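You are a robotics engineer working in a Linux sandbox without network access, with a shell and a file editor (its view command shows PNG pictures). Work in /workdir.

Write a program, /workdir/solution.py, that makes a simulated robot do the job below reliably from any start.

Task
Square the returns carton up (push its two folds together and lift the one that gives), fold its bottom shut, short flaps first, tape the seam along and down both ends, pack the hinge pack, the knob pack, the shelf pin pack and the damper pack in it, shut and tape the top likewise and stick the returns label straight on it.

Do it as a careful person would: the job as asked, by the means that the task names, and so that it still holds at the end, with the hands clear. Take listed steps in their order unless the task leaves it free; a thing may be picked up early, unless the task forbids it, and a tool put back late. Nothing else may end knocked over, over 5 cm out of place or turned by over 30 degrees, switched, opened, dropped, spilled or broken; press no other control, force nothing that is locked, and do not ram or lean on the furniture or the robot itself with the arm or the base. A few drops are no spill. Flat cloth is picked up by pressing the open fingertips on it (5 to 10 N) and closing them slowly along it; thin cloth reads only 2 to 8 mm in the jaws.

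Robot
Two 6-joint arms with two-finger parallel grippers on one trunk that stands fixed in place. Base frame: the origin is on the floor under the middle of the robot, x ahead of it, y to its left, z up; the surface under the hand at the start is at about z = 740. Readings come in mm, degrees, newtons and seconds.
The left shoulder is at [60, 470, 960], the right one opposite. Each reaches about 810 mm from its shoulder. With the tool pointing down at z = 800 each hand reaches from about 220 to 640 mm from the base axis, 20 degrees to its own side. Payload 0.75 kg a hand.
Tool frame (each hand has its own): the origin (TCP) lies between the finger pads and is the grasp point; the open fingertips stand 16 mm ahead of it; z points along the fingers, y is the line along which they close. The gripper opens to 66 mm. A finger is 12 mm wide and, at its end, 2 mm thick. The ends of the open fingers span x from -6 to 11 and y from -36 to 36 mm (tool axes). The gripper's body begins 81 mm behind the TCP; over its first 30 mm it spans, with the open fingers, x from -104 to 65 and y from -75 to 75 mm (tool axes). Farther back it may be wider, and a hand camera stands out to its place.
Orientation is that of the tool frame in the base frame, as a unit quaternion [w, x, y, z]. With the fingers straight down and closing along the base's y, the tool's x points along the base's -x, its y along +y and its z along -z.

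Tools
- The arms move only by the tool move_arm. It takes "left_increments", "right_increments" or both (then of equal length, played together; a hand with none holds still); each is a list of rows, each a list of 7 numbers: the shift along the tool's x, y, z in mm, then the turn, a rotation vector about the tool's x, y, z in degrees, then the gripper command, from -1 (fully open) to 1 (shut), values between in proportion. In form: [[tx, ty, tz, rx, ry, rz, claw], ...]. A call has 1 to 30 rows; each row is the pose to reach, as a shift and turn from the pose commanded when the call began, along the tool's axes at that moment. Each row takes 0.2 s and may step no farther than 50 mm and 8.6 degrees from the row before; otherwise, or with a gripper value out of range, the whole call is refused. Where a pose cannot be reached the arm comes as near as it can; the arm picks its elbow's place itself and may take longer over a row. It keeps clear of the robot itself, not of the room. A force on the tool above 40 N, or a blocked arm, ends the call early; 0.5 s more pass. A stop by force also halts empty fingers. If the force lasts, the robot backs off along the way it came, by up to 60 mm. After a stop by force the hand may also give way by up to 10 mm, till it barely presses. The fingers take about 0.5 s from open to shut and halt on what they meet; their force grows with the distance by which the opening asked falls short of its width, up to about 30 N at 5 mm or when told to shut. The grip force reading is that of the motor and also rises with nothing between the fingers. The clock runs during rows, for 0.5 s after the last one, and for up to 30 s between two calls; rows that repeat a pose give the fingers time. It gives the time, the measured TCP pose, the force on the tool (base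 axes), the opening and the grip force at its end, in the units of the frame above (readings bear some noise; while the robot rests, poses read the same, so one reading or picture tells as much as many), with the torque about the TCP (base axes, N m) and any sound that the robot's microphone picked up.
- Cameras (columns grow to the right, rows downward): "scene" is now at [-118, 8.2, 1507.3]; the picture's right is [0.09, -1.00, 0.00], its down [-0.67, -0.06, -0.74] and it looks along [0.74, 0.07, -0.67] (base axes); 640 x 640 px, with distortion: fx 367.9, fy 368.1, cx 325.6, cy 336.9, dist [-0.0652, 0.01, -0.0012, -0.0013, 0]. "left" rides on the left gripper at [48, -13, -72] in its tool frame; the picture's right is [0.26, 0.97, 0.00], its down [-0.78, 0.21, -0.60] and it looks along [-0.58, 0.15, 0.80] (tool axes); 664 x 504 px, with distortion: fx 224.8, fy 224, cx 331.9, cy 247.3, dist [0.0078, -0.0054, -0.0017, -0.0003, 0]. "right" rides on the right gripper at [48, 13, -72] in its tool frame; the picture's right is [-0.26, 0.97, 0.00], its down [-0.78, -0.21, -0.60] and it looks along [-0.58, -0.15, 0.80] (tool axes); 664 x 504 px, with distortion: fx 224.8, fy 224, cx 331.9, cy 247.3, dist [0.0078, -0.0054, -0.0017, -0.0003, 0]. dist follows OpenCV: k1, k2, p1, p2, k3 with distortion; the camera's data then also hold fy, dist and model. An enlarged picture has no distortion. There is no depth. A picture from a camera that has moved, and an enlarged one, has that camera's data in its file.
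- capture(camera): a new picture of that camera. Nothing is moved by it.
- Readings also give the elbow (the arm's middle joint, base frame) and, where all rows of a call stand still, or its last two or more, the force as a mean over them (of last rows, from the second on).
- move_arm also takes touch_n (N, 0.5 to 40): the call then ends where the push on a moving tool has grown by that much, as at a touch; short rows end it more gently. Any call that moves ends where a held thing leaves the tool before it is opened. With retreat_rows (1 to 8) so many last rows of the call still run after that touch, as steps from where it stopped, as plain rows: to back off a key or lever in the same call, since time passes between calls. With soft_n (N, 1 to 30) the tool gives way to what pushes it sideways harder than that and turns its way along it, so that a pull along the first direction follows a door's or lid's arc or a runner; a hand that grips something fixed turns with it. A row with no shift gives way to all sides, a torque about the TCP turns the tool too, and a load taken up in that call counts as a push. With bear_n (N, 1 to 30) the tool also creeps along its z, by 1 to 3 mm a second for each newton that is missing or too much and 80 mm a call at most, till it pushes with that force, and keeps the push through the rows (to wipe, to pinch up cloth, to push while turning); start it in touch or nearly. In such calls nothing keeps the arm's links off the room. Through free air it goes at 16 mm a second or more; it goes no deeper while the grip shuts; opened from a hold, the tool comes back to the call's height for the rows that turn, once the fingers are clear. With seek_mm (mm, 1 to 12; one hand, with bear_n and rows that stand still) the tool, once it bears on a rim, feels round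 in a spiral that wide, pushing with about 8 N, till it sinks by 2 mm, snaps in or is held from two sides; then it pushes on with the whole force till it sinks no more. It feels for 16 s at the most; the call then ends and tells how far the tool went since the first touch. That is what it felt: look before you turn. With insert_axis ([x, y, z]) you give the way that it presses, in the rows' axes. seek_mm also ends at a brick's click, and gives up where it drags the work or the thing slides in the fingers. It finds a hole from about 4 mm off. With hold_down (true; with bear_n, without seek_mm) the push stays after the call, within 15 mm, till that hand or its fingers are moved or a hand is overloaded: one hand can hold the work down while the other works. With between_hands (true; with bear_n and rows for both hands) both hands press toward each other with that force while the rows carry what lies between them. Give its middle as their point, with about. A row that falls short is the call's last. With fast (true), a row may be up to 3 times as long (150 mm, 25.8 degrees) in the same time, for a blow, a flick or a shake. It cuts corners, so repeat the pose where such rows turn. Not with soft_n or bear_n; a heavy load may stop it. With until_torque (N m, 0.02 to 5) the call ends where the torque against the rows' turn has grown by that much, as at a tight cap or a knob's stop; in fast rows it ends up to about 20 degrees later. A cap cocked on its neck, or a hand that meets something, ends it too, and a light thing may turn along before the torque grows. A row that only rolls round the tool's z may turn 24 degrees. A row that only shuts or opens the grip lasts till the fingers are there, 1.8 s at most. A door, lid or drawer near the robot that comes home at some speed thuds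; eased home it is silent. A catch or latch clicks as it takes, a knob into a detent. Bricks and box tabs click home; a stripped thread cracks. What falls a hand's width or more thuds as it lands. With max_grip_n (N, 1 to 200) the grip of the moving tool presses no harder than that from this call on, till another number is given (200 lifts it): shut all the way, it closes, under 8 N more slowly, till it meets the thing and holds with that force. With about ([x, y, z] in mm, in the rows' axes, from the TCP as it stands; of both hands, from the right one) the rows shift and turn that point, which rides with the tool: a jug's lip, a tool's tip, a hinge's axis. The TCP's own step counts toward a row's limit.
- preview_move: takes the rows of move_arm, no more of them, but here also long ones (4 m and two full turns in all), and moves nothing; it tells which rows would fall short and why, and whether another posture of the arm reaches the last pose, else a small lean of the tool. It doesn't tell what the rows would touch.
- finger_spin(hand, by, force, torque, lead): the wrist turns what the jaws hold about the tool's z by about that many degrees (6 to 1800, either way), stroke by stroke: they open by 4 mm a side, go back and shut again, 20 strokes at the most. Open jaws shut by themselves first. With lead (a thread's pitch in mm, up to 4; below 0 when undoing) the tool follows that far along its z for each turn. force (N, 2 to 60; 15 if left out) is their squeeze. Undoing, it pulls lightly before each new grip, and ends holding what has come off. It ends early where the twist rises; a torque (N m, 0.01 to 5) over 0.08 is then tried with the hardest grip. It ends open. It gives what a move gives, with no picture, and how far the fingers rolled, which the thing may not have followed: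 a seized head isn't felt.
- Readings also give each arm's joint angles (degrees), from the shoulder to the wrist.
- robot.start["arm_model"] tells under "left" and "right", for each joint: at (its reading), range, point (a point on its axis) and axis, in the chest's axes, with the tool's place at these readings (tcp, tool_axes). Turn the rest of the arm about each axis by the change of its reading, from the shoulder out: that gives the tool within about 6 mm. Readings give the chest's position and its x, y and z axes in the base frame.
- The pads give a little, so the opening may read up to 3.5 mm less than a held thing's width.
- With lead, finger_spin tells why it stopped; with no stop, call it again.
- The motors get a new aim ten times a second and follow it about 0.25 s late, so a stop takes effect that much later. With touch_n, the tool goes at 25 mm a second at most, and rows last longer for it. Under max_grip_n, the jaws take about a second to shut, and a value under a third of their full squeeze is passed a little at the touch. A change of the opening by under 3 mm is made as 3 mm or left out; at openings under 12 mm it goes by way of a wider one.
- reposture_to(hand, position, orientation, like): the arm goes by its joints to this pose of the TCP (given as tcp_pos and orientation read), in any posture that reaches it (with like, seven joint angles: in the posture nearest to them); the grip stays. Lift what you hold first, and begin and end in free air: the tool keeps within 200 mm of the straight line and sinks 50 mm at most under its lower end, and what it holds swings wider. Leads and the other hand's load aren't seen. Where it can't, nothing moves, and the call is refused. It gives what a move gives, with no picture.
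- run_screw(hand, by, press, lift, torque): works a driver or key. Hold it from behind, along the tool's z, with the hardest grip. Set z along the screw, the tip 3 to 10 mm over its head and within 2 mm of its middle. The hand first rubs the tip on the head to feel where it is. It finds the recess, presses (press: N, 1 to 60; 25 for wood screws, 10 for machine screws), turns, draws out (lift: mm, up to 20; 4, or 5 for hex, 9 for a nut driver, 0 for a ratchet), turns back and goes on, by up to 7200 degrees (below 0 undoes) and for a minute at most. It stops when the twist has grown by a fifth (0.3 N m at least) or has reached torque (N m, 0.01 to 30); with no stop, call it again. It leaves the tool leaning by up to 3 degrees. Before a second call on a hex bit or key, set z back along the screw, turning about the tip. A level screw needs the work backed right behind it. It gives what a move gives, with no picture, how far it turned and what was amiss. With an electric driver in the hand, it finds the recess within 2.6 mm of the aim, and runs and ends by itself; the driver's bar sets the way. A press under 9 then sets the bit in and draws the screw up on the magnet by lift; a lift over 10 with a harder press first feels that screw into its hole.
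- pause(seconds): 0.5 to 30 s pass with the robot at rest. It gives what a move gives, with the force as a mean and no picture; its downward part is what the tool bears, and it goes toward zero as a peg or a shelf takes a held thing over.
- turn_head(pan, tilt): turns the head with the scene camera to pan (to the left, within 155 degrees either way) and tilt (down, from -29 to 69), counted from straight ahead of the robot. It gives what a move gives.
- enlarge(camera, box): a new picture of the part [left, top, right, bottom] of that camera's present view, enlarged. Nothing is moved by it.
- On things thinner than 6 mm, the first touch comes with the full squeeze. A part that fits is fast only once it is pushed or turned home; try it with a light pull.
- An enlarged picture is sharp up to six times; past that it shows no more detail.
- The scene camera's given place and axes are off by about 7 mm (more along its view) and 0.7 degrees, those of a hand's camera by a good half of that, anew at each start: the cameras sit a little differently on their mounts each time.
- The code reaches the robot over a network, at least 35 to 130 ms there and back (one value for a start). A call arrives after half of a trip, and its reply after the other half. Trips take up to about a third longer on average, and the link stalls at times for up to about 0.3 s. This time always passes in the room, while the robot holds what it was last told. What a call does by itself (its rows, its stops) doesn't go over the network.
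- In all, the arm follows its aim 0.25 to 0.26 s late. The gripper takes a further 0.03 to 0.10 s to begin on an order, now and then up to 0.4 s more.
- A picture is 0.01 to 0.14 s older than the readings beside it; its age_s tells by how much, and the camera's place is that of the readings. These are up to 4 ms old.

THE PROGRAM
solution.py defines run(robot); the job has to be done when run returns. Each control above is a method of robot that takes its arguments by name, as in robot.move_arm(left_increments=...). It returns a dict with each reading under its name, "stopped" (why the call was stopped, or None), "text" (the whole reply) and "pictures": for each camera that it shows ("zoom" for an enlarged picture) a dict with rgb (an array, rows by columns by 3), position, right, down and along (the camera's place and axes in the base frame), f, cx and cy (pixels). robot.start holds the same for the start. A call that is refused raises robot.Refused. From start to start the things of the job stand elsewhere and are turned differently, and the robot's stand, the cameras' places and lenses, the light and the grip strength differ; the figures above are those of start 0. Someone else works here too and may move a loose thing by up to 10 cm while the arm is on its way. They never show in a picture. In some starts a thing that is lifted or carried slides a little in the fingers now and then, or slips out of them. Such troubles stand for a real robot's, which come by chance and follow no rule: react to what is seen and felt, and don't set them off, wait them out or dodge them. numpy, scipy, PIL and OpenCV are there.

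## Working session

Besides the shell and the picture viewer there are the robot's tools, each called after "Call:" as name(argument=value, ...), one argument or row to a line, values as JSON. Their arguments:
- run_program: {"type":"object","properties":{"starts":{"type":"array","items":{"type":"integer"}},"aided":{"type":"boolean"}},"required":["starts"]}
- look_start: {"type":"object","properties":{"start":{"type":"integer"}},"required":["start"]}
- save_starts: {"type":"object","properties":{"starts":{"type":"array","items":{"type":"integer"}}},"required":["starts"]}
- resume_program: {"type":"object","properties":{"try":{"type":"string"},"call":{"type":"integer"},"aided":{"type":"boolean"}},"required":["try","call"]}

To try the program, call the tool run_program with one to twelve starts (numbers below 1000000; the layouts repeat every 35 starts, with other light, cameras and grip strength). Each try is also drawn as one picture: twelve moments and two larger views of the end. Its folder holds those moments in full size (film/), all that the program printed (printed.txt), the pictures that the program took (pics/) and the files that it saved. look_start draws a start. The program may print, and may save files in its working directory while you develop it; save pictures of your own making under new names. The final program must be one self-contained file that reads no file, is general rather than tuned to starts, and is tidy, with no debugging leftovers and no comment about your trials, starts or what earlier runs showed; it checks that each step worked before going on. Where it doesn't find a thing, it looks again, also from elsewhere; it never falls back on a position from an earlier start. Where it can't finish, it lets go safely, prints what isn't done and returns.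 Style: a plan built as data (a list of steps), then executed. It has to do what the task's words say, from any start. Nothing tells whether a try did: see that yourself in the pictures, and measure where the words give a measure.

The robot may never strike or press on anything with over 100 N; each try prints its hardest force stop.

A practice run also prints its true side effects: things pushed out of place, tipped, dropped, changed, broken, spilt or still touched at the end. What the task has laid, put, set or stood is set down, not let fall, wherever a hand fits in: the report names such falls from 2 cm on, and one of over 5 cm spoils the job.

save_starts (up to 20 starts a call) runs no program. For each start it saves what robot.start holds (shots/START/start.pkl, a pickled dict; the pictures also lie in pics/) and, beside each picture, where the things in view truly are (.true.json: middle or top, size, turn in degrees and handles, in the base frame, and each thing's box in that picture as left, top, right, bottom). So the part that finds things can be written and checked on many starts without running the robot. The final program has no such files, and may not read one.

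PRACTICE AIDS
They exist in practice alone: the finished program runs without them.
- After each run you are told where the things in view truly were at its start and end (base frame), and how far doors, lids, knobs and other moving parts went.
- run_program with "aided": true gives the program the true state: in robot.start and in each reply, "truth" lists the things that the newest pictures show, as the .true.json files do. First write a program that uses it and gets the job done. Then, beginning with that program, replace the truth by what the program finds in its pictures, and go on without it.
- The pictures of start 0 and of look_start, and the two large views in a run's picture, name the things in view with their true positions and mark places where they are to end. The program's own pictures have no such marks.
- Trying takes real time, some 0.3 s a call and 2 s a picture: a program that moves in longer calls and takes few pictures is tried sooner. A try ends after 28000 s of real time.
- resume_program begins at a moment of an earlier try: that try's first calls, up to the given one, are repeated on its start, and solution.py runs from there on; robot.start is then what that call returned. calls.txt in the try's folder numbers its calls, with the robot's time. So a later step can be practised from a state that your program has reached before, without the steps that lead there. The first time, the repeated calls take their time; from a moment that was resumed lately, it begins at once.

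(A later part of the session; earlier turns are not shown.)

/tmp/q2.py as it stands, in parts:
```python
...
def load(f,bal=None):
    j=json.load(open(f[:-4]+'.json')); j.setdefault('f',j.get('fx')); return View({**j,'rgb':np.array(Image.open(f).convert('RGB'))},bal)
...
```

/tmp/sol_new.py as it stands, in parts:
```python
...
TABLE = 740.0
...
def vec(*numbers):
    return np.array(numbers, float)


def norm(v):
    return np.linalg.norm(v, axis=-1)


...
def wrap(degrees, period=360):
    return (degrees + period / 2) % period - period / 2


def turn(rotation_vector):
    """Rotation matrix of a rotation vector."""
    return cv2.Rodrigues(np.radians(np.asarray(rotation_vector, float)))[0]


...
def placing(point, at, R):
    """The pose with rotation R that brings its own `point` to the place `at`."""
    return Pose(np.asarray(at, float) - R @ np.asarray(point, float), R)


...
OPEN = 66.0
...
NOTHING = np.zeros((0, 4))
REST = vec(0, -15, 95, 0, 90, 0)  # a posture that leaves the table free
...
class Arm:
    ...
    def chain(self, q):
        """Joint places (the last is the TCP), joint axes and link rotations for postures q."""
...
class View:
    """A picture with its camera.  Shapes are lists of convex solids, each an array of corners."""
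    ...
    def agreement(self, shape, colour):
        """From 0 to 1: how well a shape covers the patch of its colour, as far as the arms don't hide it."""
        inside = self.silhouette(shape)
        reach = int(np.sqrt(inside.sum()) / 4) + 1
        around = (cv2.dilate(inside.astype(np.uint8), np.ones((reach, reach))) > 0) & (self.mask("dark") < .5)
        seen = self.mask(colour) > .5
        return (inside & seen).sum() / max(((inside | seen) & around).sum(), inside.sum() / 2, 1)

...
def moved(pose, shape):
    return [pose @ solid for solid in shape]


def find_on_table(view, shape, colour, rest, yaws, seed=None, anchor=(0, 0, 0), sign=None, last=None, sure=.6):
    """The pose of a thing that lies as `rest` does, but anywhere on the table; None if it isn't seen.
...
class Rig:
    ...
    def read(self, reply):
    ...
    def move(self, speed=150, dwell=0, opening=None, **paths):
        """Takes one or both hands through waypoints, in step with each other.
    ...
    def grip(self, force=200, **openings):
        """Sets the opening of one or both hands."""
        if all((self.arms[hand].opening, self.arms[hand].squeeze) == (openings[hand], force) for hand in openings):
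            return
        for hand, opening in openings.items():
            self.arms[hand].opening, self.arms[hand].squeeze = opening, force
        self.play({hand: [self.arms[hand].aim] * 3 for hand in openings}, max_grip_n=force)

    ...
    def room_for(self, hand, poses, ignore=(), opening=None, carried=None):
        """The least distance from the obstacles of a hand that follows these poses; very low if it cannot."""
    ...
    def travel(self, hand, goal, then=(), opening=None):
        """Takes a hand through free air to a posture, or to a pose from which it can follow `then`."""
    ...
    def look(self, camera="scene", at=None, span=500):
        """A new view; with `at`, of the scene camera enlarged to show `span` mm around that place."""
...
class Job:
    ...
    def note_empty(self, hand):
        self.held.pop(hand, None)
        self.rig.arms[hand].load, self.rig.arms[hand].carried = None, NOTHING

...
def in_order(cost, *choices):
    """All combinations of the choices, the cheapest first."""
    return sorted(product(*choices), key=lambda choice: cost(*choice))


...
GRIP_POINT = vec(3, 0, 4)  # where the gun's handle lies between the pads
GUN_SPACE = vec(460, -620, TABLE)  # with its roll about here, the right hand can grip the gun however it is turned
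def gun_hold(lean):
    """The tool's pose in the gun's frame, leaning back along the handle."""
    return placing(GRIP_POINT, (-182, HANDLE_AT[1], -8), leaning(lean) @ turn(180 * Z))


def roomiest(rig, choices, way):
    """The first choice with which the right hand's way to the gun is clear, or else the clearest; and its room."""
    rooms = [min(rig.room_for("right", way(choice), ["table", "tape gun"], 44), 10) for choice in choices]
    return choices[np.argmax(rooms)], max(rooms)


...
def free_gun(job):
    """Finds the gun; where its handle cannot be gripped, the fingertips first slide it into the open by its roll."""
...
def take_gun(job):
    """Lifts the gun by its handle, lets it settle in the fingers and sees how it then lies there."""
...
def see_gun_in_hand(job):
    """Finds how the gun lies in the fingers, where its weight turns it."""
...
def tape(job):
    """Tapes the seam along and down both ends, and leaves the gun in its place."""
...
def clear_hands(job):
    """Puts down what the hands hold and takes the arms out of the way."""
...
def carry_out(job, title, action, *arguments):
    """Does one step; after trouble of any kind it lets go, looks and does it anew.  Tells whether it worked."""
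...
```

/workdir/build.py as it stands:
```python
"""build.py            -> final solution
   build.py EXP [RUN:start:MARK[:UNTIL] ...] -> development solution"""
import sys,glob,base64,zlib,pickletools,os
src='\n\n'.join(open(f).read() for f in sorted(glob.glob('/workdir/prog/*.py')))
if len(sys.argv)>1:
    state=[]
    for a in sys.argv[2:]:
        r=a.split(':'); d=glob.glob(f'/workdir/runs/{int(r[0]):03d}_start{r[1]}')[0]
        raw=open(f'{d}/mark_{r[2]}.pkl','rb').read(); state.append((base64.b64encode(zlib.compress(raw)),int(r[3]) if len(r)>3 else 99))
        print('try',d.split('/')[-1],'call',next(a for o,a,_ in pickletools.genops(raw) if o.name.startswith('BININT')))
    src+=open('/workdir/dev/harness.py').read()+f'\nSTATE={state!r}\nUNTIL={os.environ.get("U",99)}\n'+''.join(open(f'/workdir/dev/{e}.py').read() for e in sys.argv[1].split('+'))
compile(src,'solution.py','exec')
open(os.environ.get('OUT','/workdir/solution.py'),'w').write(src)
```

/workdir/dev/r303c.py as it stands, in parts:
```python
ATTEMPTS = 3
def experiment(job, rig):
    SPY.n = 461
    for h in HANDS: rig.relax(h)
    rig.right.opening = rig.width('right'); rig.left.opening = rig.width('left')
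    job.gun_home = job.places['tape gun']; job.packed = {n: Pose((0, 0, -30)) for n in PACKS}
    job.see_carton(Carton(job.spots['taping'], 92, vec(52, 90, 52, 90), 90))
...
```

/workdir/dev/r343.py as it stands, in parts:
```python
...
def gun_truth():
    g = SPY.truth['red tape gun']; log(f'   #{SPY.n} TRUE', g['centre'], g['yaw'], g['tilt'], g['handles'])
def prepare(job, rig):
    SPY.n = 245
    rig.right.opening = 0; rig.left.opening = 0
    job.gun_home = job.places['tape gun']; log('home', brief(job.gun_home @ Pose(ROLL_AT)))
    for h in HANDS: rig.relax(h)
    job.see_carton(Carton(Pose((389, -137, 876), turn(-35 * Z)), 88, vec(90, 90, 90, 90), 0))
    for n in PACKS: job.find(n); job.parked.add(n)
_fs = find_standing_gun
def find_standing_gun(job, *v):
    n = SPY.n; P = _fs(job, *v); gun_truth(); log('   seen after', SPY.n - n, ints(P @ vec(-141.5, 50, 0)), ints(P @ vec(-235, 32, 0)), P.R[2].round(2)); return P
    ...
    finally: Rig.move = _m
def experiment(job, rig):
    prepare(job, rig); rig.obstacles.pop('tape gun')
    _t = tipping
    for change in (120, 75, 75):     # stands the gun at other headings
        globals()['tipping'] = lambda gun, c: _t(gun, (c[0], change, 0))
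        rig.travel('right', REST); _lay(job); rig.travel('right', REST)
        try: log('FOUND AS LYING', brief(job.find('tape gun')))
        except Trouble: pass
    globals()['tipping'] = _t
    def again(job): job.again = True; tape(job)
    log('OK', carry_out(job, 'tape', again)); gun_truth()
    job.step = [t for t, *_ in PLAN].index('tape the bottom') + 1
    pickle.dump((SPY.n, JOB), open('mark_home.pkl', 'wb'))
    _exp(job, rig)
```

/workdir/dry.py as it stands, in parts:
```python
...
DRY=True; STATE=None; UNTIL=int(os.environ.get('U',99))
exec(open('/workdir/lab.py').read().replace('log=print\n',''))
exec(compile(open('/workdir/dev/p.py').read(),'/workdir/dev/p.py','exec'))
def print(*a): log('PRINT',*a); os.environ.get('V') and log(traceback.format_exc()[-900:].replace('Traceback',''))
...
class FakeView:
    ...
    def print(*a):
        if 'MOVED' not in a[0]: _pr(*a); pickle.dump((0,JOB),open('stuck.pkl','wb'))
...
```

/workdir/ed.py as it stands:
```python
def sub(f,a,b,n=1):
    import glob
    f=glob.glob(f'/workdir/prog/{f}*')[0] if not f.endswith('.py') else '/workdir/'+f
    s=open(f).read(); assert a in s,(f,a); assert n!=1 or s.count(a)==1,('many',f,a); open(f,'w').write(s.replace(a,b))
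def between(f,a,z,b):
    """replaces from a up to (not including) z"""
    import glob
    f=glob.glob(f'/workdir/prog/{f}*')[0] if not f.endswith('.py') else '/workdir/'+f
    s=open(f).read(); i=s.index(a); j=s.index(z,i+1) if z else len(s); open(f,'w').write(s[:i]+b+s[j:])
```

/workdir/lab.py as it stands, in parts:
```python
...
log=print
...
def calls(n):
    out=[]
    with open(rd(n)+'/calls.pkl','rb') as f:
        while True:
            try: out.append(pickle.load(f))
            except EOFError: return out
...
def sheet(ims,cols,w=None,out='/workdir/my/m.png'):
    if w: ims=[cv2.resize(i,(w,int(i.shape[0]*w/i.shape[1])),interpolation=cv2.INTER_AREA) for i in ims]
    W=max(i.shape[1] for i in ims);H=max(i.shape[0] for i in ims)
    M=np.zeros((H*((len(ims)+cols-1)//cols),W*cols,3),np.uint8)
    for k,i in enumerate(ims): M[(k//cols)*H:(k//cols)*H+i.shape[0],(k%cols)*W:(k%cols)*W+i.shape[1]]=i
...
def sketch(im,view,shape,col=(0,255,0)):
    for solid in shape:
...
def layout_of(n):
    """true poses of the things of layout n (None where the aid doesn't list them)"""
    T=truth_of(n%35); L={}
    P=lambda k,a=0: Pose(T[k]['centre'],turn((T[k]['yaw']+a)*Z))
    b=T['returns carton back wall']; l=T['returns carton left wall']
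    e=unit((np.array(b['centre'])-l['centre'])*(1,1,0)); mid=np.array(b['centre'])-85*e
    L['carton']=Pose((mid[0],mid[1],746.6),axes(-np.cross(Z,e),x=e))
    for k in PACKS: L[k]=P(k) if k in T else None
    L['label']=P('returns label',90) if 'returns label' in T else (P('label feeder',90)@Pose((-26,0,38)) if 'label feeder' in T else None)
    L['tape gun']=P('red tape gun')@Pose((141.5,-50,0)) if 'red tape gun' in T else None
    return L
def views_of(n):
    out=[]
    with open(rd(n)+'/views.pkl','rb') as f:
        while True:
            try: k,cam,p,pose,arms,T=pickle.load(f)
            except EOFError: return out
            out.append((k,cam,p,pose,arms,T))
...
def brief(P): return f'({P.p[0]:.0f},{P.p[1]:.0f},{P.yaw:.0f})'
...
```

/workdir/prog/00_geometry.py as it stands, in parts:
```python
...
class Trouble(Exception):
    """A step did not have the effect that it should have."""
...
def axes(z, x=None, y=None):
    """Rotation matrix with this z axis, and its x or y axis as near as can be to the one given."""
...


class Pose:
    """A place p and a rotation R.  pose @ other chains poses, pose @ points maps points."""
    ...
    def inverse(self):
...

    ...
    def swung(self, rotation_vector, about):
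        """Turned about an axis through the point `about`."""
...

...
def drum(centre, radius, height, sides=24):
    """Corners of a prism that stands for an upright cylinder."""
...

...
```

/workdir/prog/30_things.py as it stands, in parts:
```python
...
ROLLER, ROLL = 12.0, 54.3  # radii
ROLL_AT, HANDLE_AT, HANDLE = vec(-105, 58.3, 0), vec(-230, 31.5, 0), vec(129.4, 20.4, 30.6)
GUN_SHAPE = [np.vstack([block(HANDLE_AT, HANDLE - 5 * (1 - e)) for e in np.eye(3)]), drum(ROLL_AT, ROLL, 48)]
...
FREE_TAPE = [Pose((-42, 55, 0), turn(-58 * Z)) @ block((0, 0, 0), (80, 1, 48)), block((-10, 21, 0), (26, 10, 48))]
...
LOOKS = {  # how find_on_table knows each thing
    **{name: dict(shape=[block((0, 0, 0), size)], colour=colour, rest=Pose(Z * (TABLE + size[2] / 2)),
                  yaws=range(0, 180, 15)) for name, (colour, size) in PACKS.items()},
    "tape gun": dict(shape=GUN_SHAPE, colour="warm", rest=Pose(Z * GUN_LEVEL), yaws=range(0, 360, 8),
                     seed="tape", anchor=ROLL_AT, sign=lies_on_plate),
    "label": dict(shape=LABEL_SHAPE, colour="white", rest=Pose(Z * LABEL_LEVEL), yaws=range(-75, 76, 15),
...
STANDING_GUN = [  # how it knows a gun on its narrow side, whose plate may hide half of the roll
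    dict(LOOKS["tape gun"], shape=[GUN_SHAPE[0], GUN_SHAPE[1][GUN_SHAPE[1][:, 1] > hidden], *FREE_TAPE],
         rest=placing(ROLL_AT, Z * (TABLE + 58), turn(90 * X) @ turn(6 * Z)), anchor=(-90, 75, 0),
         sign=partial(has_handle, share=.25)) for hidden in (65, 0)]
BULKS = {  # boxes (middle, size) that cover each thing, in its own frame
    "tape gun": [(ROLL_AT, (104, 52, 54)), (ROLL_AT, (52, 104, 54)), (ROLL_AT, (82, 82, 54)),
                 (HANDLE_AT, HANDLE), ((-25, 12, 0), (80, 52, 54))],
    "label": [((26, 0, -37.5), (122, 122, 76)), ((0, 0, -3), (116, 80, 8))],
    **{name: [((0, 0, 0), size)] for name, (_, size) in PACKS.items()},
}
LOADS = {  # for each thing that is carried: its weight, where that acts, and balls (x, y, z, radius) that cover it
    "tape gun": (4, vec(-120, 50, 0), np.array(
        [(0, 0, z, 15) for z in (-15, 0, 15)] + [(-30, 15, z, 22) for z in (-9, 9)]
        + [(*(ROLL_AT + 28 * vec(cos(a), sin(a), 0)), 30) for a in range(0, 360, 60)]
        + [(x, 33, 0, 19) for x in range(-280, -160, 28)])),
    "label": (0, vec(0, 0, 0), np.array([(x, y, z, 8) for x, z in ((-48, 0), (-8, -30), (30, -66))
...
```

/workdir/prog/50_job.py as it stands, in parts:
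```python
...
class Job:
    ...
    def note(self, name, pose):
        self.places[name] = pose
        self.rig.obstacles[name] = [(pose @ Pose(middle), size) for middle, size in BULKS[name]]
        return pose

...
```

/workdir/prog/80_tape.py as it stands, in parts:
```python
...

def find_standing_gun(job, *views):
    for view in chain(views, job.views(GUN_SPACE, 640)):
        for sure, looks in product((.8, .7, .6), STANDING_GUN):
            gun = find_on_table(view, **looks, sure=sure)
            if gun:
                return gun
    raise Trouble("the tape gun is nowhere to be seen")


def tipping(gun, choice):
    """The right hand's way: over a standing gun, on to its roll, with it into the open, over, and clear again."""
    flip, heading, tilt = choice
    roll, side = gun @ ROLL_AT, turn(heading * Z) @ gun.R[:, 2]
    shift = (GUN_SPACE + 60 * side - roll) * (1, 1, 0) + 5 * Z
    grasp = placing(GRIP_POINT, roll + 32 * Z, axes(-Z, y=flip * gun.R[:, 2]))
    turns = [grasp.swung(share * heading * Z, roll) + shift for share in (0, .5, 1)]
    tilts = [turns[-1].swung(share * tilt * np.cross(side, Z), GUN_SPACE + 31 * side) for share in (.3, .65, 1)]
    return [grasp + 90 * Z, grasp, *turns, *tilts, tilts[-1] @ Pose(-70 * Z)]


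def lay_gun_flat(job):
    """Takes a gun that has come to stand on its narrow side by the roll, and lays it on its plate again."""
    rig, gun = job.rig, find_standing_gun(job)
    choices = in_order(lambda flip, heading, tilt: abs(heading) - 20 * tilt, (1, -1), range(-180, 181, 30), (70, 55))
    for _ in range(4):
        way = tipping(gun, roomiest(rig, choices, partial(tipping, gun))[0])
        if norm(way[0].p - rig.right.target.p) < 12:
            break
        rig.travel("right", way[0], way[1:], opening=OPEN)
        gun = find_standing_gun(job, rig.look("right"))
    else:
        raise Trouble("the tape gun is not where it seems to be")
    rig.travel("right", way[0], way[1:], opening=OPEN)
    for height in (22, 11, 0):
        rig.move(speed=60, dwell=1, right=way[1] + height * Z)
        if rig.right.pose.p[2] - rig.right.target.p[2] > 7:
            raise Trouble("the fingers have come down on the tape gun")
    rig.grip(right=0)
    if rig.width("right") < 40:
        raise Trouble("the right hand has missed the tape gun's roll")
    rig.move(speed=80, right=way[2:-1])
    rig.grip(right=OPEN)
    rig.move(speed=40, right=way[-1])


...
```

```bash
cd /workdir && python3 - <<'E'
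from ed import *
between('30','STANDING_GUN = [','BULKS = {','''STANDING_GUN = [  # how it knows a gun on either narrow side, whose plate may hide half of the roll
    dict(LOOKS["tape gun"], shape=[GUN_SHAPE[0], GUN_SHAPE[1][GUN_SHAPE[1][:, 1] > hidden], *FREE_TAPE],
         rest=placing(ROLL_AT, Z * (TABLE + height), turn(90 * X) @ turn(pitch * Z)), anchor=anchor,
         sign=partial(has_handle, share=.25))
    for pitch, height, hidden, anchor in ((6, 58, 65, (-90, 75, 0)), (6, 58, 0, (-90, 75, 0)),
                                          (159, ROLL, 0, (-75, 45, 0)))]

''')
E
cat > /tmp/st.py <<'E'
exec(open('/workdir/lab.py').read())
def views(d):
    with open(d+'/views.pkl','rb') as f:
        while True:
            try: yield pickle.load(f)
            except EOFError: return
seen=set(); ims=[]
for n,cam,p,pose,arms,T in views('/workdir/runs/127_start343'):
    g=T.get('red tape gun')
    if n>760: break
    if not g or g['tilt']<80: continue
    key=(cam,tuple(np.round(pose.p/40)),tuple(np.round(pose.R[:,2]*8)),round(p['f']/100),g['yaw']//5)
    if key in seen: continue
    seen.add(key)
    v=View({**p,'rgb':cv2.imdecode(p['rgb'],1)},p['balance']); v.pose=pose
    out=[]; im=v.rgb.copy()
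    for k,looks in enumerate(STANDING_GUN):
        P=find_on_table(v,**looks)
        out.append(f"{norm(P@vec(-141.5,50,0)-g['centre']):3.0f} {wrap(P.yaw-g['yaw']):4.0f} a{v.agreement(moved(P,looks['shape']),'warm'):.2f}" if P else '      -       ')
        if P and k==2: sketch(im,v,moved(P,looks['shape']))
    if any('a' in o for o in out): print(n,cam[:1],g['yaw'],g['handles'][0][2],' | '.join(out))
    if 'a' in out[2]: cv2.putText(im,str(n),(5,40),0,1.3,(255,255,0),3); ims.append(im)
sheet(ims[:12],4,330)
E
python3 /tmp/st.py
```

```text
256 r 38.0 758.0   2    1 a0.97 |   2    1 a0.97 |   6    1 a0.84
267 s 159.0 758.0  14   -1 a0.82 |  13   -1 a0.88 |       -       
290 r 159.0 758.0   4    0 a0.96 |   5    0 a0.95 |  13   -4 a0.79
303 s 159.0 758.0  28   -2 a0.82 |       -        |       -       
305 r 159.0 758.0   4   -0 a0.94 |   4   -0 a0.94 |   5    1 a0.76
317 s -127.0 758.0   2    0 a0.77 |   2    0 a0.92 |       -       
318 s -127.0 758.0   2    0 a0.77 |   2    0 a0.92 |   5    3 a0.70
339 r -127.0 758.0   2    0 a0.91 |   2    0 a0.95 |   8    2 a0.90
352 s -127.0 758.0   2    0 a0.77 |   2    0 a0.92 |   5    3 a0.70
354 r -127.0 758.0   2    1 a0.98 |   2    1 a0.98 |   4    1 a0.86
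364 s -52.0 758.0   2    1 a0.81 |       -        |  69    1 a0.72
365 s -52.0 758.0       -        |       -        |  69    1 a0.72
438 s -52.0 758.0   2    1 a0.81 |       -        |  97    1 a0.70
440 r -52.0 758.0   1    1 a0.93 |   1    1 a0.93 |       -       
483 s -70.0 772.0  19    0 a0.75 |  31    3 a0.81 |   4    1 a0.88
486 s -70.0 772.0       -        |  42    3 a0.76 |  32    2 a0.87
559 s -70.0 772.0       -        |  39    3 a0.76 |  32    2 a0.87
565 s -79.0 772.0  28    1 a0.67 |   9   -1 a0.68 |   4    0 a0.77
572 s -79.0 772.0  13   -1 a0.76 |   3   -2 a0.74 |   3    0 a0.81
575 s -79.0 772.0       -        |       -        |  33    2 a0.77
```

View /workdir/my/m.png

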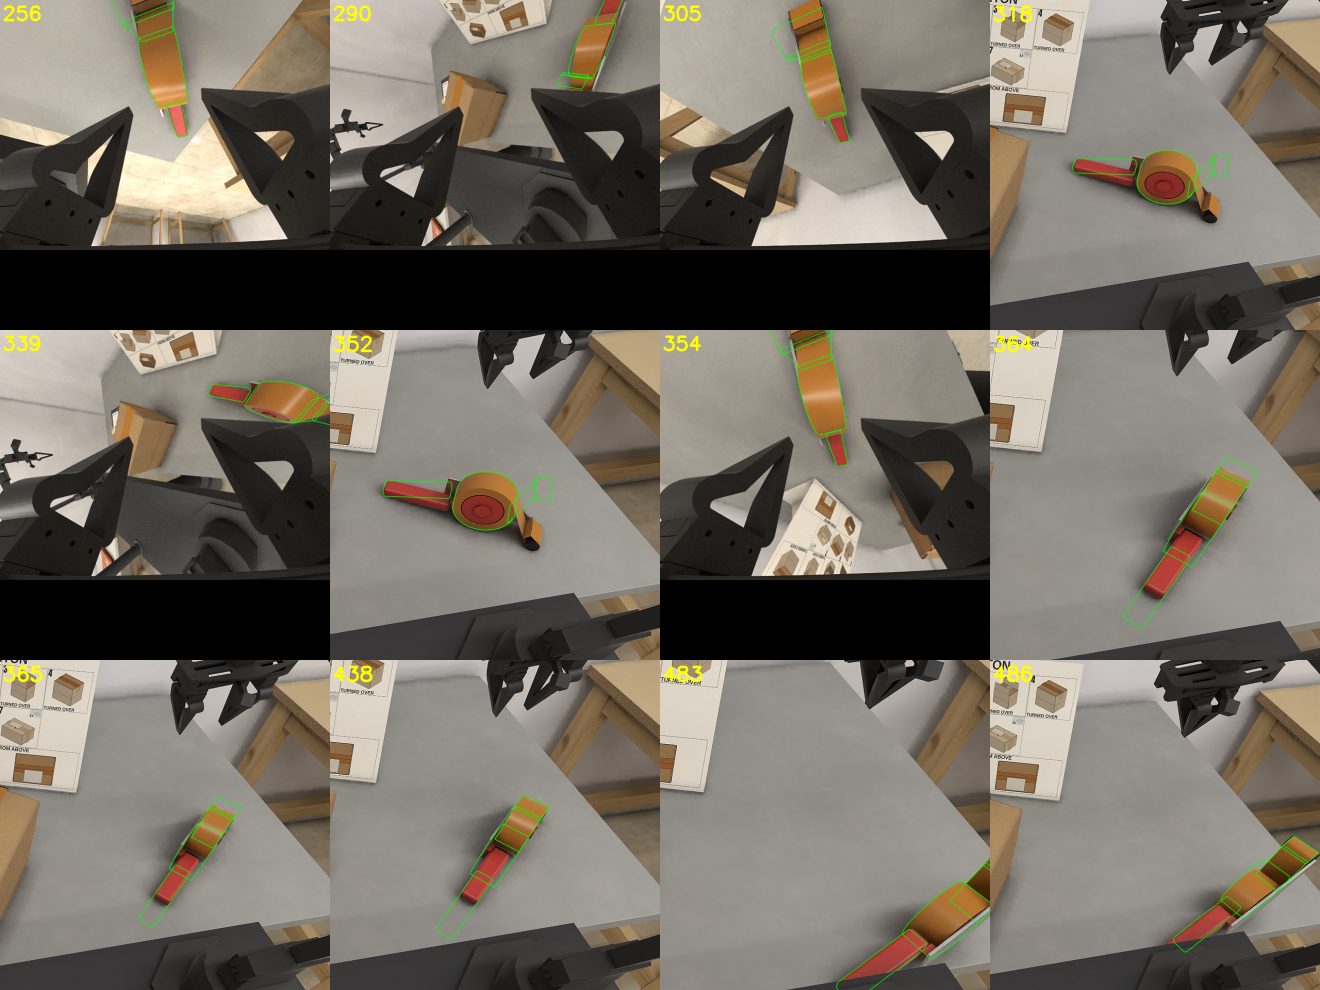

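```bash
cd /workdir && grep -n "def drum" -A4 prog/00_geometry.py && python3 - <<'E'
from ed import *
between('30','STANDING_GUN = [','BULKS = {','''STANDING_GUN = [  # how it knows a gun on a narrow side: nose down, where its plate may hide half the roll, or nose up
    dict(LOOKS["tape gun"], shape=[GUN_SHAPE[0], *FREE_TAPE, *parts], sign=partial(has_handle, share=.25),
         rest=placing(ROLL_AT, Z * (TABLE + height), turn(90 * X) @ turn(pitch * Z)), anchor=anchor)
    for pitch, height, anchor, parts in ((6, 58, (-90, 75, 0), [GUN_SHAPE[1][GUN_SHAPE[1][:, 1] > 65]]),
                                         (6, 58, (-90, 75, 0), [GUN_SHAPE[1]]),
                                         (159, ROLL, (-75, 45, 0), [GUN_SHAPE[1], drum(0 * X, ROLLER, 48)]))]

''')
E
sed -i "s/if 'a' in out\[2\]:/if n>480 and (cam=='scene' and 'a' in out[2] or cam=='right'):/" /tmp/st.py; python3 /tmp/st.py
```

```text
135:def drum(centre, radius, height, sides=24):
136-    """Corners of a prism that stands for an upright cylinder."""
137-    around = np.arange(sides) * 360 / sides
138-    rim = radius * np.column_stack([cos(around), sin(around), 0 * around])
139-    return np.asarray(centre, float) + np.vstack([rim - Z * height / 2, rim + Z * height / 2])
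256 r 38.0 758.0   2    1 a0.97 |   2    1 a0.97 |   6    1 a0.81
267 s 159.0 758.0  14   -1 a0.82 |  13   -1 a0.88 |  20    1 a0.71
290 r 159.0 758.0   4    0 a0.96 |   5    0 a0.95 |  13   -4 a0.77
303 s 159.0 758.0  28   -2 a0.82 |       -        |       -       
305 r 159.0 758.0   4   -0 a0.94 |   4   -0 a0.94 |   5    1 a0.69
317 s -127.0 758.0   2    0 a0.77 |   2    0 a0.92 |       -       
318 s -127.0 758.0   2    0 a0.77 |   2    0 a0.92 |   5    3 a0.67
339 r -127.0 758.0   2    0 a0.91 |   2    0 a0.95 |   8    2 a0.90
352 s -127.0 758.0   2    0 a0.77 |   2    0 a0.92 |   5    3 a0.67
354 r -127.0 758.0   2    1 a0.98 |   2    1 a0.98 |   4    1 a0.83
364 s -52.0 758.0   2    1 a0.81 |       -        |  69    1 a0.67
365 s -52.0 758.0       -        |       -        |  69    1 a0.66
438 s -52.0 758.0   2    1 a0.81 |       -        |  75    1 a0.66
440 r -52.0 758.0   1    1 a0.93 |   1    1 a0.93 |       -       
483 s -70.0 772.0  19    0 a0.75 |  31    3 a0.81 |   4    1 a0.88
486 s -70.0 772.0       -        |  42    3 a0.76 |   3    1 a0.89
559 s -70.0 772.0       -        |  39    3 a0.76 |   3    1 a0.89
565 s -79.0 772.0  28    1 a0.67 |   9   -1 a0.68 |   4    0 a0.79
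572 s -79.0 772.0  13   -1 a0.76 |   3   -2 a0.74 |   3    0 a0.81
575 s -79.0 772.0       -        |       -        |   3    0 a0.81
```

View /workdir/my/m.png

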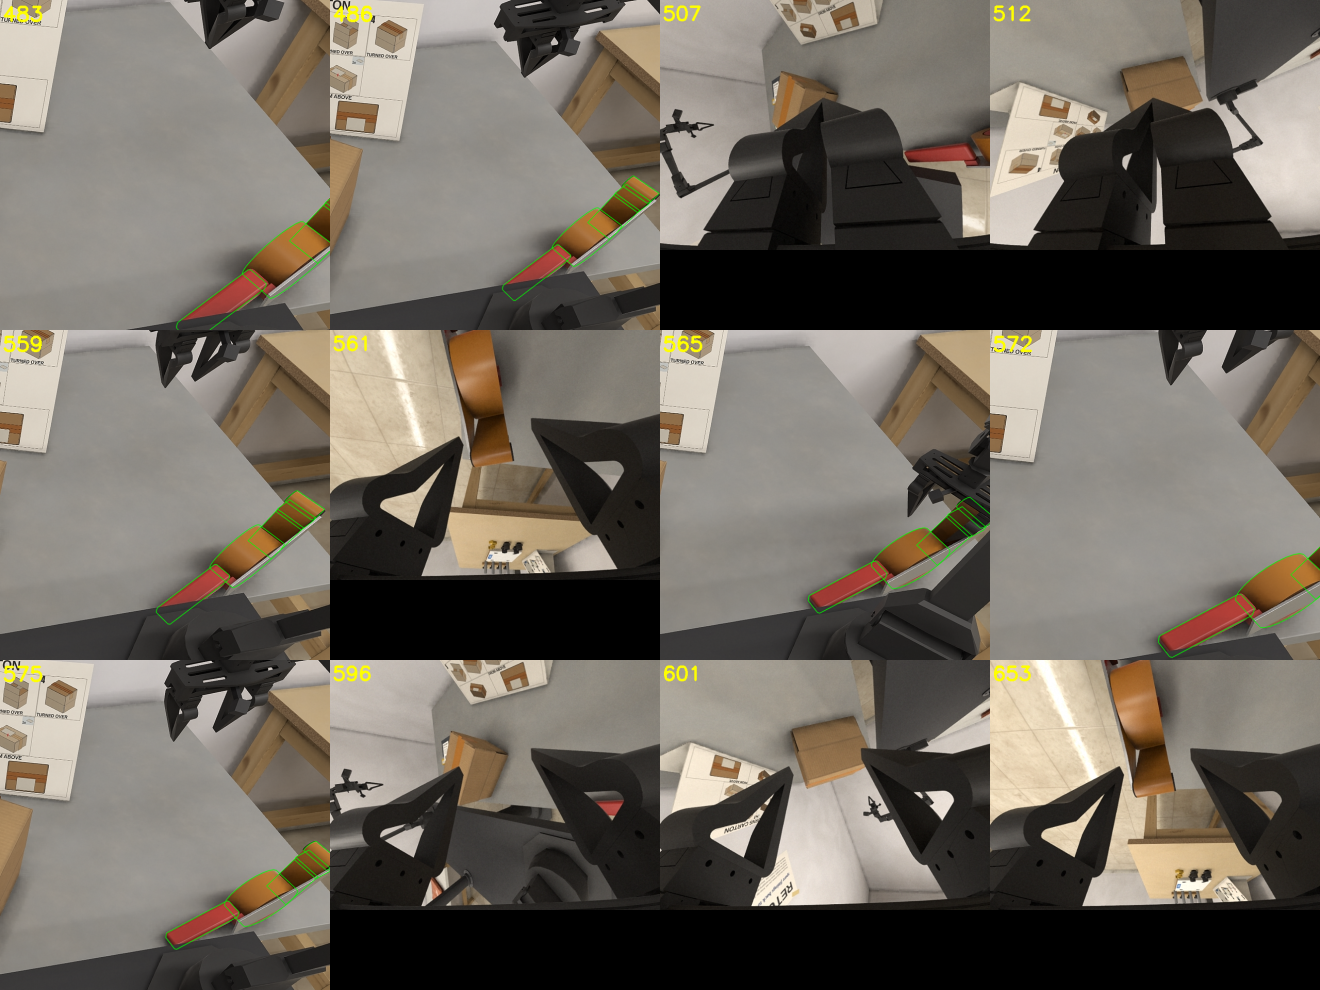

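```bash
cd /workdir && grep -n "def apart" -A4 prog/00_geometry.py && python3 - <<'E'
from ed import *
between('80','def find_standing_gun','    for height in (22, 11, 0):','''def find_standing_gun(job, *views):
    for view in chain(views, job.views(GUN_SPACE, 640)):
        guns = [(find_on_table(view, **looks), looks["shape"]) for looks in STANDING_GUN]
        fits = {view.agreement(moved(gun, shape), "warm"): gun for gun, shape in guns if gun}
        if max(fits, default=0) > .72:
            job.rig.obstacles["tape gun"] = bulk("tape gun", fits[max(fits)])
            return fits[max(fits)]
    raise Trouble("the tape gun is nowhere to be seen")


def tipping(gun, choice):
    """The right hand's way: over a standing gun, on to its roll, with it into the open, over, and clear again."""
    flip, heading, tilt, lean = choice
    roll, side = gun @ ROLL_AT, turn(heading * Z) @ gun.R[:, 2]
    up, shift = turn(gun.yaw * Z) @ turn(-lean * Y) @ Z, (GUN_SPACE + 60 * side - roll) * (1, 1, 0) + 5 * Z
    grasp = placing(GRIP_POINT, roll + 32 * up - 2 * gun.R[:, 2], axes(-up, y=flip * gun.R[:, 2]))
    turns = [grasp.swung(share * heading * Z, roll) + shift for share in (0, .5, 1)]
    tilts = [turns[-1].swung(share * tilt * np.cross(side, Z), GUN_SPACE + 31 * side) for share in (.3, .65, 1)]
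    return [grasp + 90 * Z, grasp, *turns, *tilts, tilts[-1] @ Pose(-70 * Z)]


def lay_gun_flat(job):
    """Takes a gun that has come to stand on a narrow side by the roll, and lays it on its plate again."""
    rig, gun, expected = job.rig, find_standing_gun(job), None
    for _ in range(4):
        leans = (10, 20) if gun.R[2, 1] < 0 else (0, 10)  # away from a nose that stands up
        choices = in_order(lambda flip, heading, tilt, lean: abs(heading) - 20 * tilt + lean,
                           (1, -1), range(-180, 181, 30), (70, 55), leans)
        way = tipping(gun, roomiest(rig, choices, partial(tipping, gun))[0])
        rig.travel("right", way[0], way[1:], opening=OPEN)
        if expected and norm(gun @ ROLL_AT - expected @ ROLL_AT) < 12:
            break
        expected, gun = gun, find_standing_gun(job, rig.look("right"))
    else:
        raise Trouble("the tape gun is not where it seems to be")
''')
sub('80','for height in (22, 11, 0):','for height in (33, 22, 11, 0):')
sub('50','[(pose @ Pose(middle), size) for middle, size in BULKS[name]]','bulk(name, pose)')
s=open('/workdir/prog/30_things.py').read().rstrip('\n')+'''


def bulk(name, pose):
    """The boxes that cover a thing in this pose."""
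    return [(pose @ Pose(middle), size) for middle, size in BULKS[name]]
'''
open('/workdir/prog/30_things.py','w').write(s)
s=open('/workdir/dev/r343.py').read()
s=s[:s.index('def experiment')]+'''ATTEMPTS = 3
def experiment(job, rig):
    prepare(job, rig); rig.obstacles.pop('tape gun')
    def again(job): job.again = True; tape(job)
    log('OK', carry_out(job, 'tape', again)); gun_truth(); clear_hands(job)
'''
open('/workdir/dev/r343b.py','w').write(s)
E
cat > /tmp/w.py <<'E'
exec(open('/workdir/lab.py').read())
n,job=pickle.load(open('/workdir/runs/127_start343/mark_home.pkl','rb')); rig=job.rig
gun=placing((-141.5,50,0),vec(248,-650,789),turn(-70*Z)@turn(180*Z)@STANDING_GUN[2]['rest'].R); print(gun.yaw,gun@vec(-235,32,0),gun@ROLL_AT,gun.p)
choices = in_order(lambda flip, heading, tilt, lean: abs(heading) - 20 * tilt + lean,(1, -1), range(-180, 181, 30), (70, 55), (10,20))
t=time.time(); c,r=roomiest(rig,choices,partial(tipping,gun)); print(c,r,time.time()-t)
w=tipping(gun,c); print('nose in tool',w[1].inverse@gun.p,'tool z',w[1].R[:,2]*10)
E
python3 /tmp/w.py && python3 build.py p+r343b 120:343:1
```

```text
125:def apart(one, other, period=360):
126-    """How far two poses on the table differ: the shift, plus 1 mm for each degree of turn."""
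127-    return norm((one.p - other.p)[:2]) + abs(wrap(one.yaw - other.yaw, period))
128-
129-
-70.0 [ 215.9 -561.9  772.3] [ 260.7 -684.8  794.3] [ 287.1 -757.3  886.4]
(1, 0, 70, 10) 10 1.0028364658355713
nose in tool [-88.9   2.  -41.3] tool z [ 0.6 -1.6 -9.8]
try 120_start343 call 40
```

Call:
resume_program(
  try="127_start343",
  call=481,
  aided=true,
)

```text
start 343: the program ran to its end; ended at 2051 s after 437 calls; force stops 0; side effects: none; picture: runs/128_start343/film.png
truly, at the start (base frame, mm): returns carton middle [381.0, -181.0, 742.0], turned -98.0 degrees; hinge pack middle [318.0, 40.0, 759.0], turned -96.0 degrees; returns carton inside top [337.0, -175.0, 828.0], turned -98.0 degrees; knob pack middle [310.0, 256.0, 758.0], turned -170.0 degrees; shelf pin pack middle [402.0, 102.0, 755.0], turned 119.0 degrees; damper pack middle [421.0, 275.0, 756.0], turned 84.0 degrees; returns label middle [545.0, 149.0, 815.0], turned -90.0 degrees; label feeder middle [571.0, 149.0, 777.0], turned -90.0 degrees; returns carton left bottom flap middle [297.0, -135.0, 749.0], turned to 0.0 degrees (shut 90.0, open 0.0); returns carton front bottom flap middle [288.0, -169.0, 742.0], turned to 0.0 degrees (shut 90.0, open 0.0); returns carton left wall middle [386.0, -146.0, 749.0], turned to 2.0 degrees (shut 90.0, open 0.0); returns carton left top flap middle [475.0, -158.0, 749.0], turned to 0.0 degrees (shut 90.0, open 0.0); returns carton back bottom flap middle [266.0, -337.0, 752.0], turned to 0.0 degrees (shut 90.0, open 0.0); returns carton front top flap middle [474.0, -194.0, 742.0], turned to 0.0 degrees (shut 90.0, open 0.0); returns carton back wall middle [359.0, -350.0, 752.0], turned to 178.0 degrees (shut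 90.0, open 0.0); returns carton back top flap middle [452.0, -362.0, 752.0], turned to 0.0 degrees (shut 90.0, open 0.0)
truly, at the end (base frame, mm): returns carton middle [339.0, -209.0, 876.0], turned -35.0 degrees; hinge pack middle [344.0, 182.0, 759.0], turned -180.0 degrees; returns carton inside top [389.0, -137.0, 921.0], turned -35.0 degrees; knob pack middle [307.0, 291.0, 758.0], turned -169.0 degrees; shelf pin pack middle [510.0, 300.0, 755.0], turned -90.0 degrees; damper pack middle [421.0, 275.0, 756.0], turned 84.0 degrees; returns label middle [545.0, 149.0, 815.0], turned -90.0 degrees; returns carton front bottom flap middle [364.0, -173.0, 927.0], turned to 90.2 degrees (shut 90.0, open 0.0); returns carton right bottom flap middle [457.0, -183.0, 923.0], turned to 90.0 degrees (shut 90.0, open 0.0); returns carton right wall middle [492.0, -209.0, 876.0], turned to 87.7 degrees (shut 90.0, open 0.0); returns carton back bottom flap middle [419.0, -105.0, 927.0], turned to 90.3 degrees (shut 90.0, open 0.0); returns carton left bottom flap middle [326.0, -96.0, 923.0], turned to 90.0 degrees (shut 90.0, open 0.0); returns carton front top flap middle [340.0, -208.0, 783.0], turned to 0.9 degrees (shut 90.0, open 0.0); returns carton right top flap middle [492.0, -209.0, 787.0], turned to -0.0 degrees (shut 90.0, open 0.0)
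truly, parts that move: returns carton left bottom flap turns from 90 (shut) to 0 (open) degrees: 0 at the start, 0 to 90 on the way, 90 at the end; returns carton front bottom flap turns from 90 (shut) to 0 (open) degrees: 0 at the start, 0 to 90.2 on the way, 90.2 at the end; returns carton left wall turns from 90 (shut) to 0 (open) degrees: 2 at the start, 2 to 87.7 on the way, 87.7 at the end; returns carton left top flap turns from 90 (shut) to 0 (open) degrees: 0 at the start, 0 to 0 on the way, -0 at the end; returns carton back bottom flap turns from 90 (shut) to 0 (open) degrees: 0 at the start, 0 to 90.3 on the way, 90.3 at the end; returns carton front top flap turns from 90 (shut) to 0 (open) degrees: 0 at the start, 0 to 0.9 on the way, 0.9 at the end; returns carton back wall turns from 90 (shut) to 0 (open) degrees: 178 at the start, 92.3 to 178 on the way, 92.3 at the end; returns carton back top flap turns from 90 (shut) to 0 (open) degrees: 0 at the start, 0 to 0.2 on the way, 0.2 at the end
tape: the tape gun is nowhere to be seen
letting go: the tape gun is nowhere to be seen
tape: the tape gun is nowhere to be seen
tape: the tape gun's handle cannot be got at
```

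```bash
cd /workdir && cp old/solution_125.py solution.py; cut -c1-200 runs/128_start343/log.txt | head -70
```

```text
home (460,-558,10)
  #248 carton (392,-138,-34) c88 [90,90,90,90] err(0.3,1.6,0.2) c88 [90,90,90,90]
  #249 hinge pack (342,185,1) err(-2.1,3.3,0.7)
  #250 knob pack (304,294,11) err(-3.3,3.5,0.4)
  #251 shelf pin pack (509,306,90) err(-1.4,5.6,0.2)
  #252 damper pack (419,280,84) err(-2.1,4.9,-0.1)
  #253 carton (392,-138,-34) c88 [90,90,89,90] err(0.2,1.7,0.2) c88 [90,90,90,90]
#254 move_arm: heard: thud
PRINT tape: the tape gun is nowhere to be seen
  #330 carton (391,-138,-34) c88 [77,89,89,89] err(-0.1,1.8,0.2) c88 [90,90,90,90]
PRINT letting go: the tape gun is nowhere to be seen
  #368 carton (392,-138,-34) c88 [68,89,89,89] err(0.1,1.8,0.2) c88 [90,90,90,90]
PRINT tape: the tape gun is nowhere to be seen
  #444 carton (391,-138,-34) c88 [59,89,85,89] err(-0.0,1.8,0.3) c88 [90,90,90,90]
  #478 tape gun (584,-375,-123) err(-35.8,34.9,-16.5)?
  #479 hinge pack (342,185,1) err(-2.2,3.3,0.6)
  #480 knob pack (304,295,11) err(-3.4,3.5,0.5)
  #481 shelf pin pack (509,306,90) err(-1.3,5.7,0.2)
  #482 damper pack (419,280,84) err(-2.1,4.9,-0.2)
  #483 carton (392,-138,-34) c88 [56,89,85,89] err(0.1,1.9,0.3) c88 [90,90,90,90]
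  #518 tape gun (596,-378,-123) err(-32.9,34.8,-16.6)?
    !! #519 right near leaflet: -47
    !! #520 right near leaflet: -47
    !! #521 right near leaflet: -47
    !! #521 right near tape gun: -7
  #521 feel right 9.8
    !! #522 right near leaflet: -47
    !! #522 right near tape gun: -7
    !! #522 right near leaflet: -47
  #556 tape gun (598,-378,-122) err(-35.3,34.4,-16.4)?
    !! #557 right near leaflet: -48
    !! #558 right near leaflet: -48
    !! #559 right near leaflet: -48
    !! #559 right near tape gun: -7
  #559 feel right 10.2
    !! #560 right near leaflet: -48
    !! #560 right near tape gun: -7
    !! #560 right near leaflet: -48
  #594 tape gun (600,-378,-121) err(-34.9,32.8,-14.9)?
    !! #595 right near leaflet: -49
    !! #596 right near leaflet: -49
    !! #597 right near leaflet: -49
    !! #597 right near tape gun: -7
  #597 feel right 10.1
    !! #598 right near leaflet: -49
    !! #598 right near tape gun: -7
    !! #598 right near leaflet: -49
  #632 tape gun (601,-381,-119) err(-34.3,28.8,-13.2)?
    !! #633 right near leaflet: -47
    !! #634 right near leaflet: -47
    !! #635 right near leaflet: -47
    !! #635 right near tape gun: -7
  #635 feel right 10.0
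    !! #636 right near leaflet: -47
    !! #636 right near tape gun: -7
    !! #636 right near leaflet: -47
PRINT tape: the tape gun's handle cannot be got at
  #641 carton (391,-138,-34) c88 [54,89,86,89] err(-0.1,1.8,0.3) c88 [90,90,90,90]
  #675 tape gun (602,-380,-120) err(-34.4,29.3,-13.6)?
  #676 hinge pack (342,185,1) err(-2.2,3.3,0.7)
  #677 knob pack (304,294,11) err(-3.4,3.5,0.5)
  #678 shelf pin pack (509,306,90) err(-1.3,5.7,0.3)
  #679 damper pack (419,280,84) err(-2.1,4.9,-0.2)
OK False
   #679 TRUE [723.0, -287.0, 767.0] -106.0 176 [[765.0, -202.0, 761.0]]
```

```bash
cd /workdir && cat > /tmp/c.py <<'E'
exec(open('/workdir/lab.py').read())
for n,name,k,r in calls(128)[:12]:
    g=[t for t in r.get('truth',[]) if 'gun' in t['name']]
    print(n,name,r.get('right_gripper_width'),r.get('right_tcp_pos'),r.get('right_ft_force'),g and (g[0]['centre'],g[0]['tilt']))
E
python3 /tmp/c.py; python3 - <<'E'
import cv2,glob,numpy as np
fs=sorted(glob.glob('/workdir/runs/128_start343/film/*.png'))
cv2.imwrite('/workdir/my/m.png',np.hstack([cv2.imread(fs[k])[60:460,160:] for k in (0,1,11)]))
E
```

```text
246 reposture_to 21.8 [368.2, -470.8, 1117.8] [-1.6, -0.5, -7.2] ([336.0, -495.0, 1079.0], 60)
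247 reposture_to 21.8 [368.2, -470.8, 1117.8] [-0.2, -0.7, -4.4] ([336.0, -495.0, 1079.0], 60)
248 enlarge None None None ([336.0, -495.0, 1079.0], 60)
249 enlarge None None None ([336.0, -495.0, 1079.0], 60)
250 enlarge None None None ([336.0, -495.0, 1079.0], 60)
251 enlarge None None None ([336.0, -495.0, 1079.0], 60)
252 enlarge None None None ([336.0, -495.0, 1079.0], 60)
253 enlarge None None None ([336.0, -495.0, 1079.0], 60)
254 move_arm 43.8 [532.0, -274.6, 940.5] [-4.8, -0.8, -0.1] ([644.0, -273.0, 767.0], 175)
255 capture None None None ([644.0, -273.0, 767.0], 175)
256 move_arm 43.8 [369.3, -471.1, 1121.5] [4.5, 0.1, 1.6] []
257 enlarge None None None []
```

View /workdir/my/m.png

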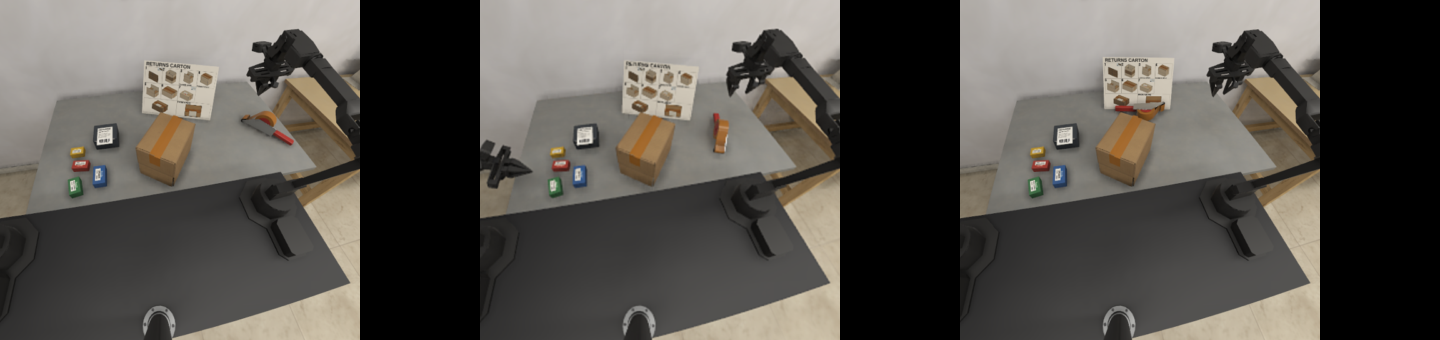

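```bash
cd /workdir && python3 - <<'E'
s=open('/workdir/dev/r343.py').read()
s=s[:s.index('def experiment')]+'''ATTEMPTS = 2
def nose_up_ways(rig, hold, yaws):
    balls = LOADS['tape gun'][2]
    for yaw, x, y in product(yaws, (460, 400, 520), (-600, -540, -660)):
        g = placing(ROLL_AT, vec(x, y, TABLE + ROLL + 1), turn(yaw * Z) @ turn(90 * X) @ turn(188 * Z))
        P = g @ hold; way = [P + 100 * Z, P, P @ Pose(-60 * Z), P @ Pose(-60 * Z) + 100 * Z]
        r = rig.room_for('right', way, ['tape gun'], OPEN, NOTHING)
        if r > 5: yield (yaw, x, y, r), way
def stand_nose_up(job, rig, yaws):
    take_gun(job)
    c, way = next(nose_up_ways(rig, job.held['right'][1], yaws)); log('stand', c)
    rig.travel('right', way[0], way[1:]); see_gun_in_hand(job)
    c, way = next(nose_up_ways(rig, job.held['right'][1], yaws)); log('stand', c)
    rig.travel('right', way[0], way[1:])
    rig.move(speed=40, dwell=2, right=way[1]); job.note_empty('right')
    rig.move(speed=20, opening=OPEN, right=way[1]); rig.grip(right=OPEN); rig.move(speed=30, right=way[2:])
    rig.obstacles['tape gun'] = [(Pose((*c[1:3], TABLE)), (150, 150, 300))]
    rig.travel('right', REST); rig.look(at=GUN_SPACE, span=640); gun_truth(); rig.obstacles.pop('tape gun')
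def experiment(job, rig):
    prepare(job, rig); rig.obstacles.pop('tape gun')
    lay_gun_flat(job)
    for yaws in (range(0, 360, 20), range(340, -1, -20)):
        stand_nose_up(job, rig, yaws)
        try: log('LYING', brief(free_gun(job)))
        except Trouble as e: log('TROUBLE', e); clear_hands(job); log('LYING', brief(free_gun(job)))
    def again(job): job.again = True; tape(job)
    log('OK', carry_out(job, 'tape', again)); gun_truth(); clear_hands(job)
'''
open('/workdir/dev/r343b.py','w').write(s)
E
cat > /tmp/w.py <<'E'
exec(open('/workdir/lab.py').read())
s=open('/workdir/dev/r343b.py').read(); exec(s[s.index('def nose_up_ways'):s.index('def stand_nose_up')])
n,job=pickle.load(open('/workdir/runs/127_start343/mark_home.pkl','rb')); rig=job.rig
print([tuple(np.round(c).astype(int).tolist()) for c,w in nose_up_ways(rig,gun_hold(48),range(0,360,20))])
E
python3 /tmp/w.py && python3 build.py p+r343b 120:343:1
```

```text
[(100, 400, -660, 32), (120, 460, -660, 32), (120, 400, -660, 32), (120, 520, -660, 32), (140, 460, -600, 22), (140, 460, -660, 32), (140, 400, -600, 30), (140, 400, -540, 7), (140, 400, -660, 30), (140, 520, -660, 32), (160, 460, -600, 32), (160, 460, -540, 32), (160, 460, -660, 32), (160, 520, -600, 32), (160, 520, -540, 32), (160, 520, -660, 32), (180, 520, -600, 32), (180, 520, -540, 32), (180, 520, -660, 32), (220, 460, -660, 32), (220, 400, -660, 32), (220, 520, -600, 6), (220, 520, -660, 32), (240, 460, -600, 32), (240, 460, -540, 31), (240, 460, -660, 32), (240, 400, -600, 32), (240, 400, -540, 16), (240, 400, -660, 32), (240, 520, -600, 32), (240, 520, -540, 32), (240, 520, -660, 32), (260, 460, -600, 32), (260, 460, -540, 32), (260, 460, -660, 32), (260, 400, -600, 32), (260, 400, -540, 32), (260, 400, -660, 32), (260, 520, -600, 32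), (260, 520, -540, 32), (260, 520, -660, 32), (280, 460, -600, 32), (280, 460, -540, 32), (280, 400, -600, 32), (280, 400, -540, 32), (280, 400, -660, 32), (280, 520, -540, 32), (300, 400, -540, 32)]
try 120_start343 call 40
```

```bash
cd /workdir && sed -i 's/for yaws in (range(0, 360, 20), range(340, -1, -20)):/for yaws in ((280, 260), (160, 140)):/' dev/r343b.py && python3 build.py p+r343b 120:343:1
```

```text
try 120_start343 call 40
```

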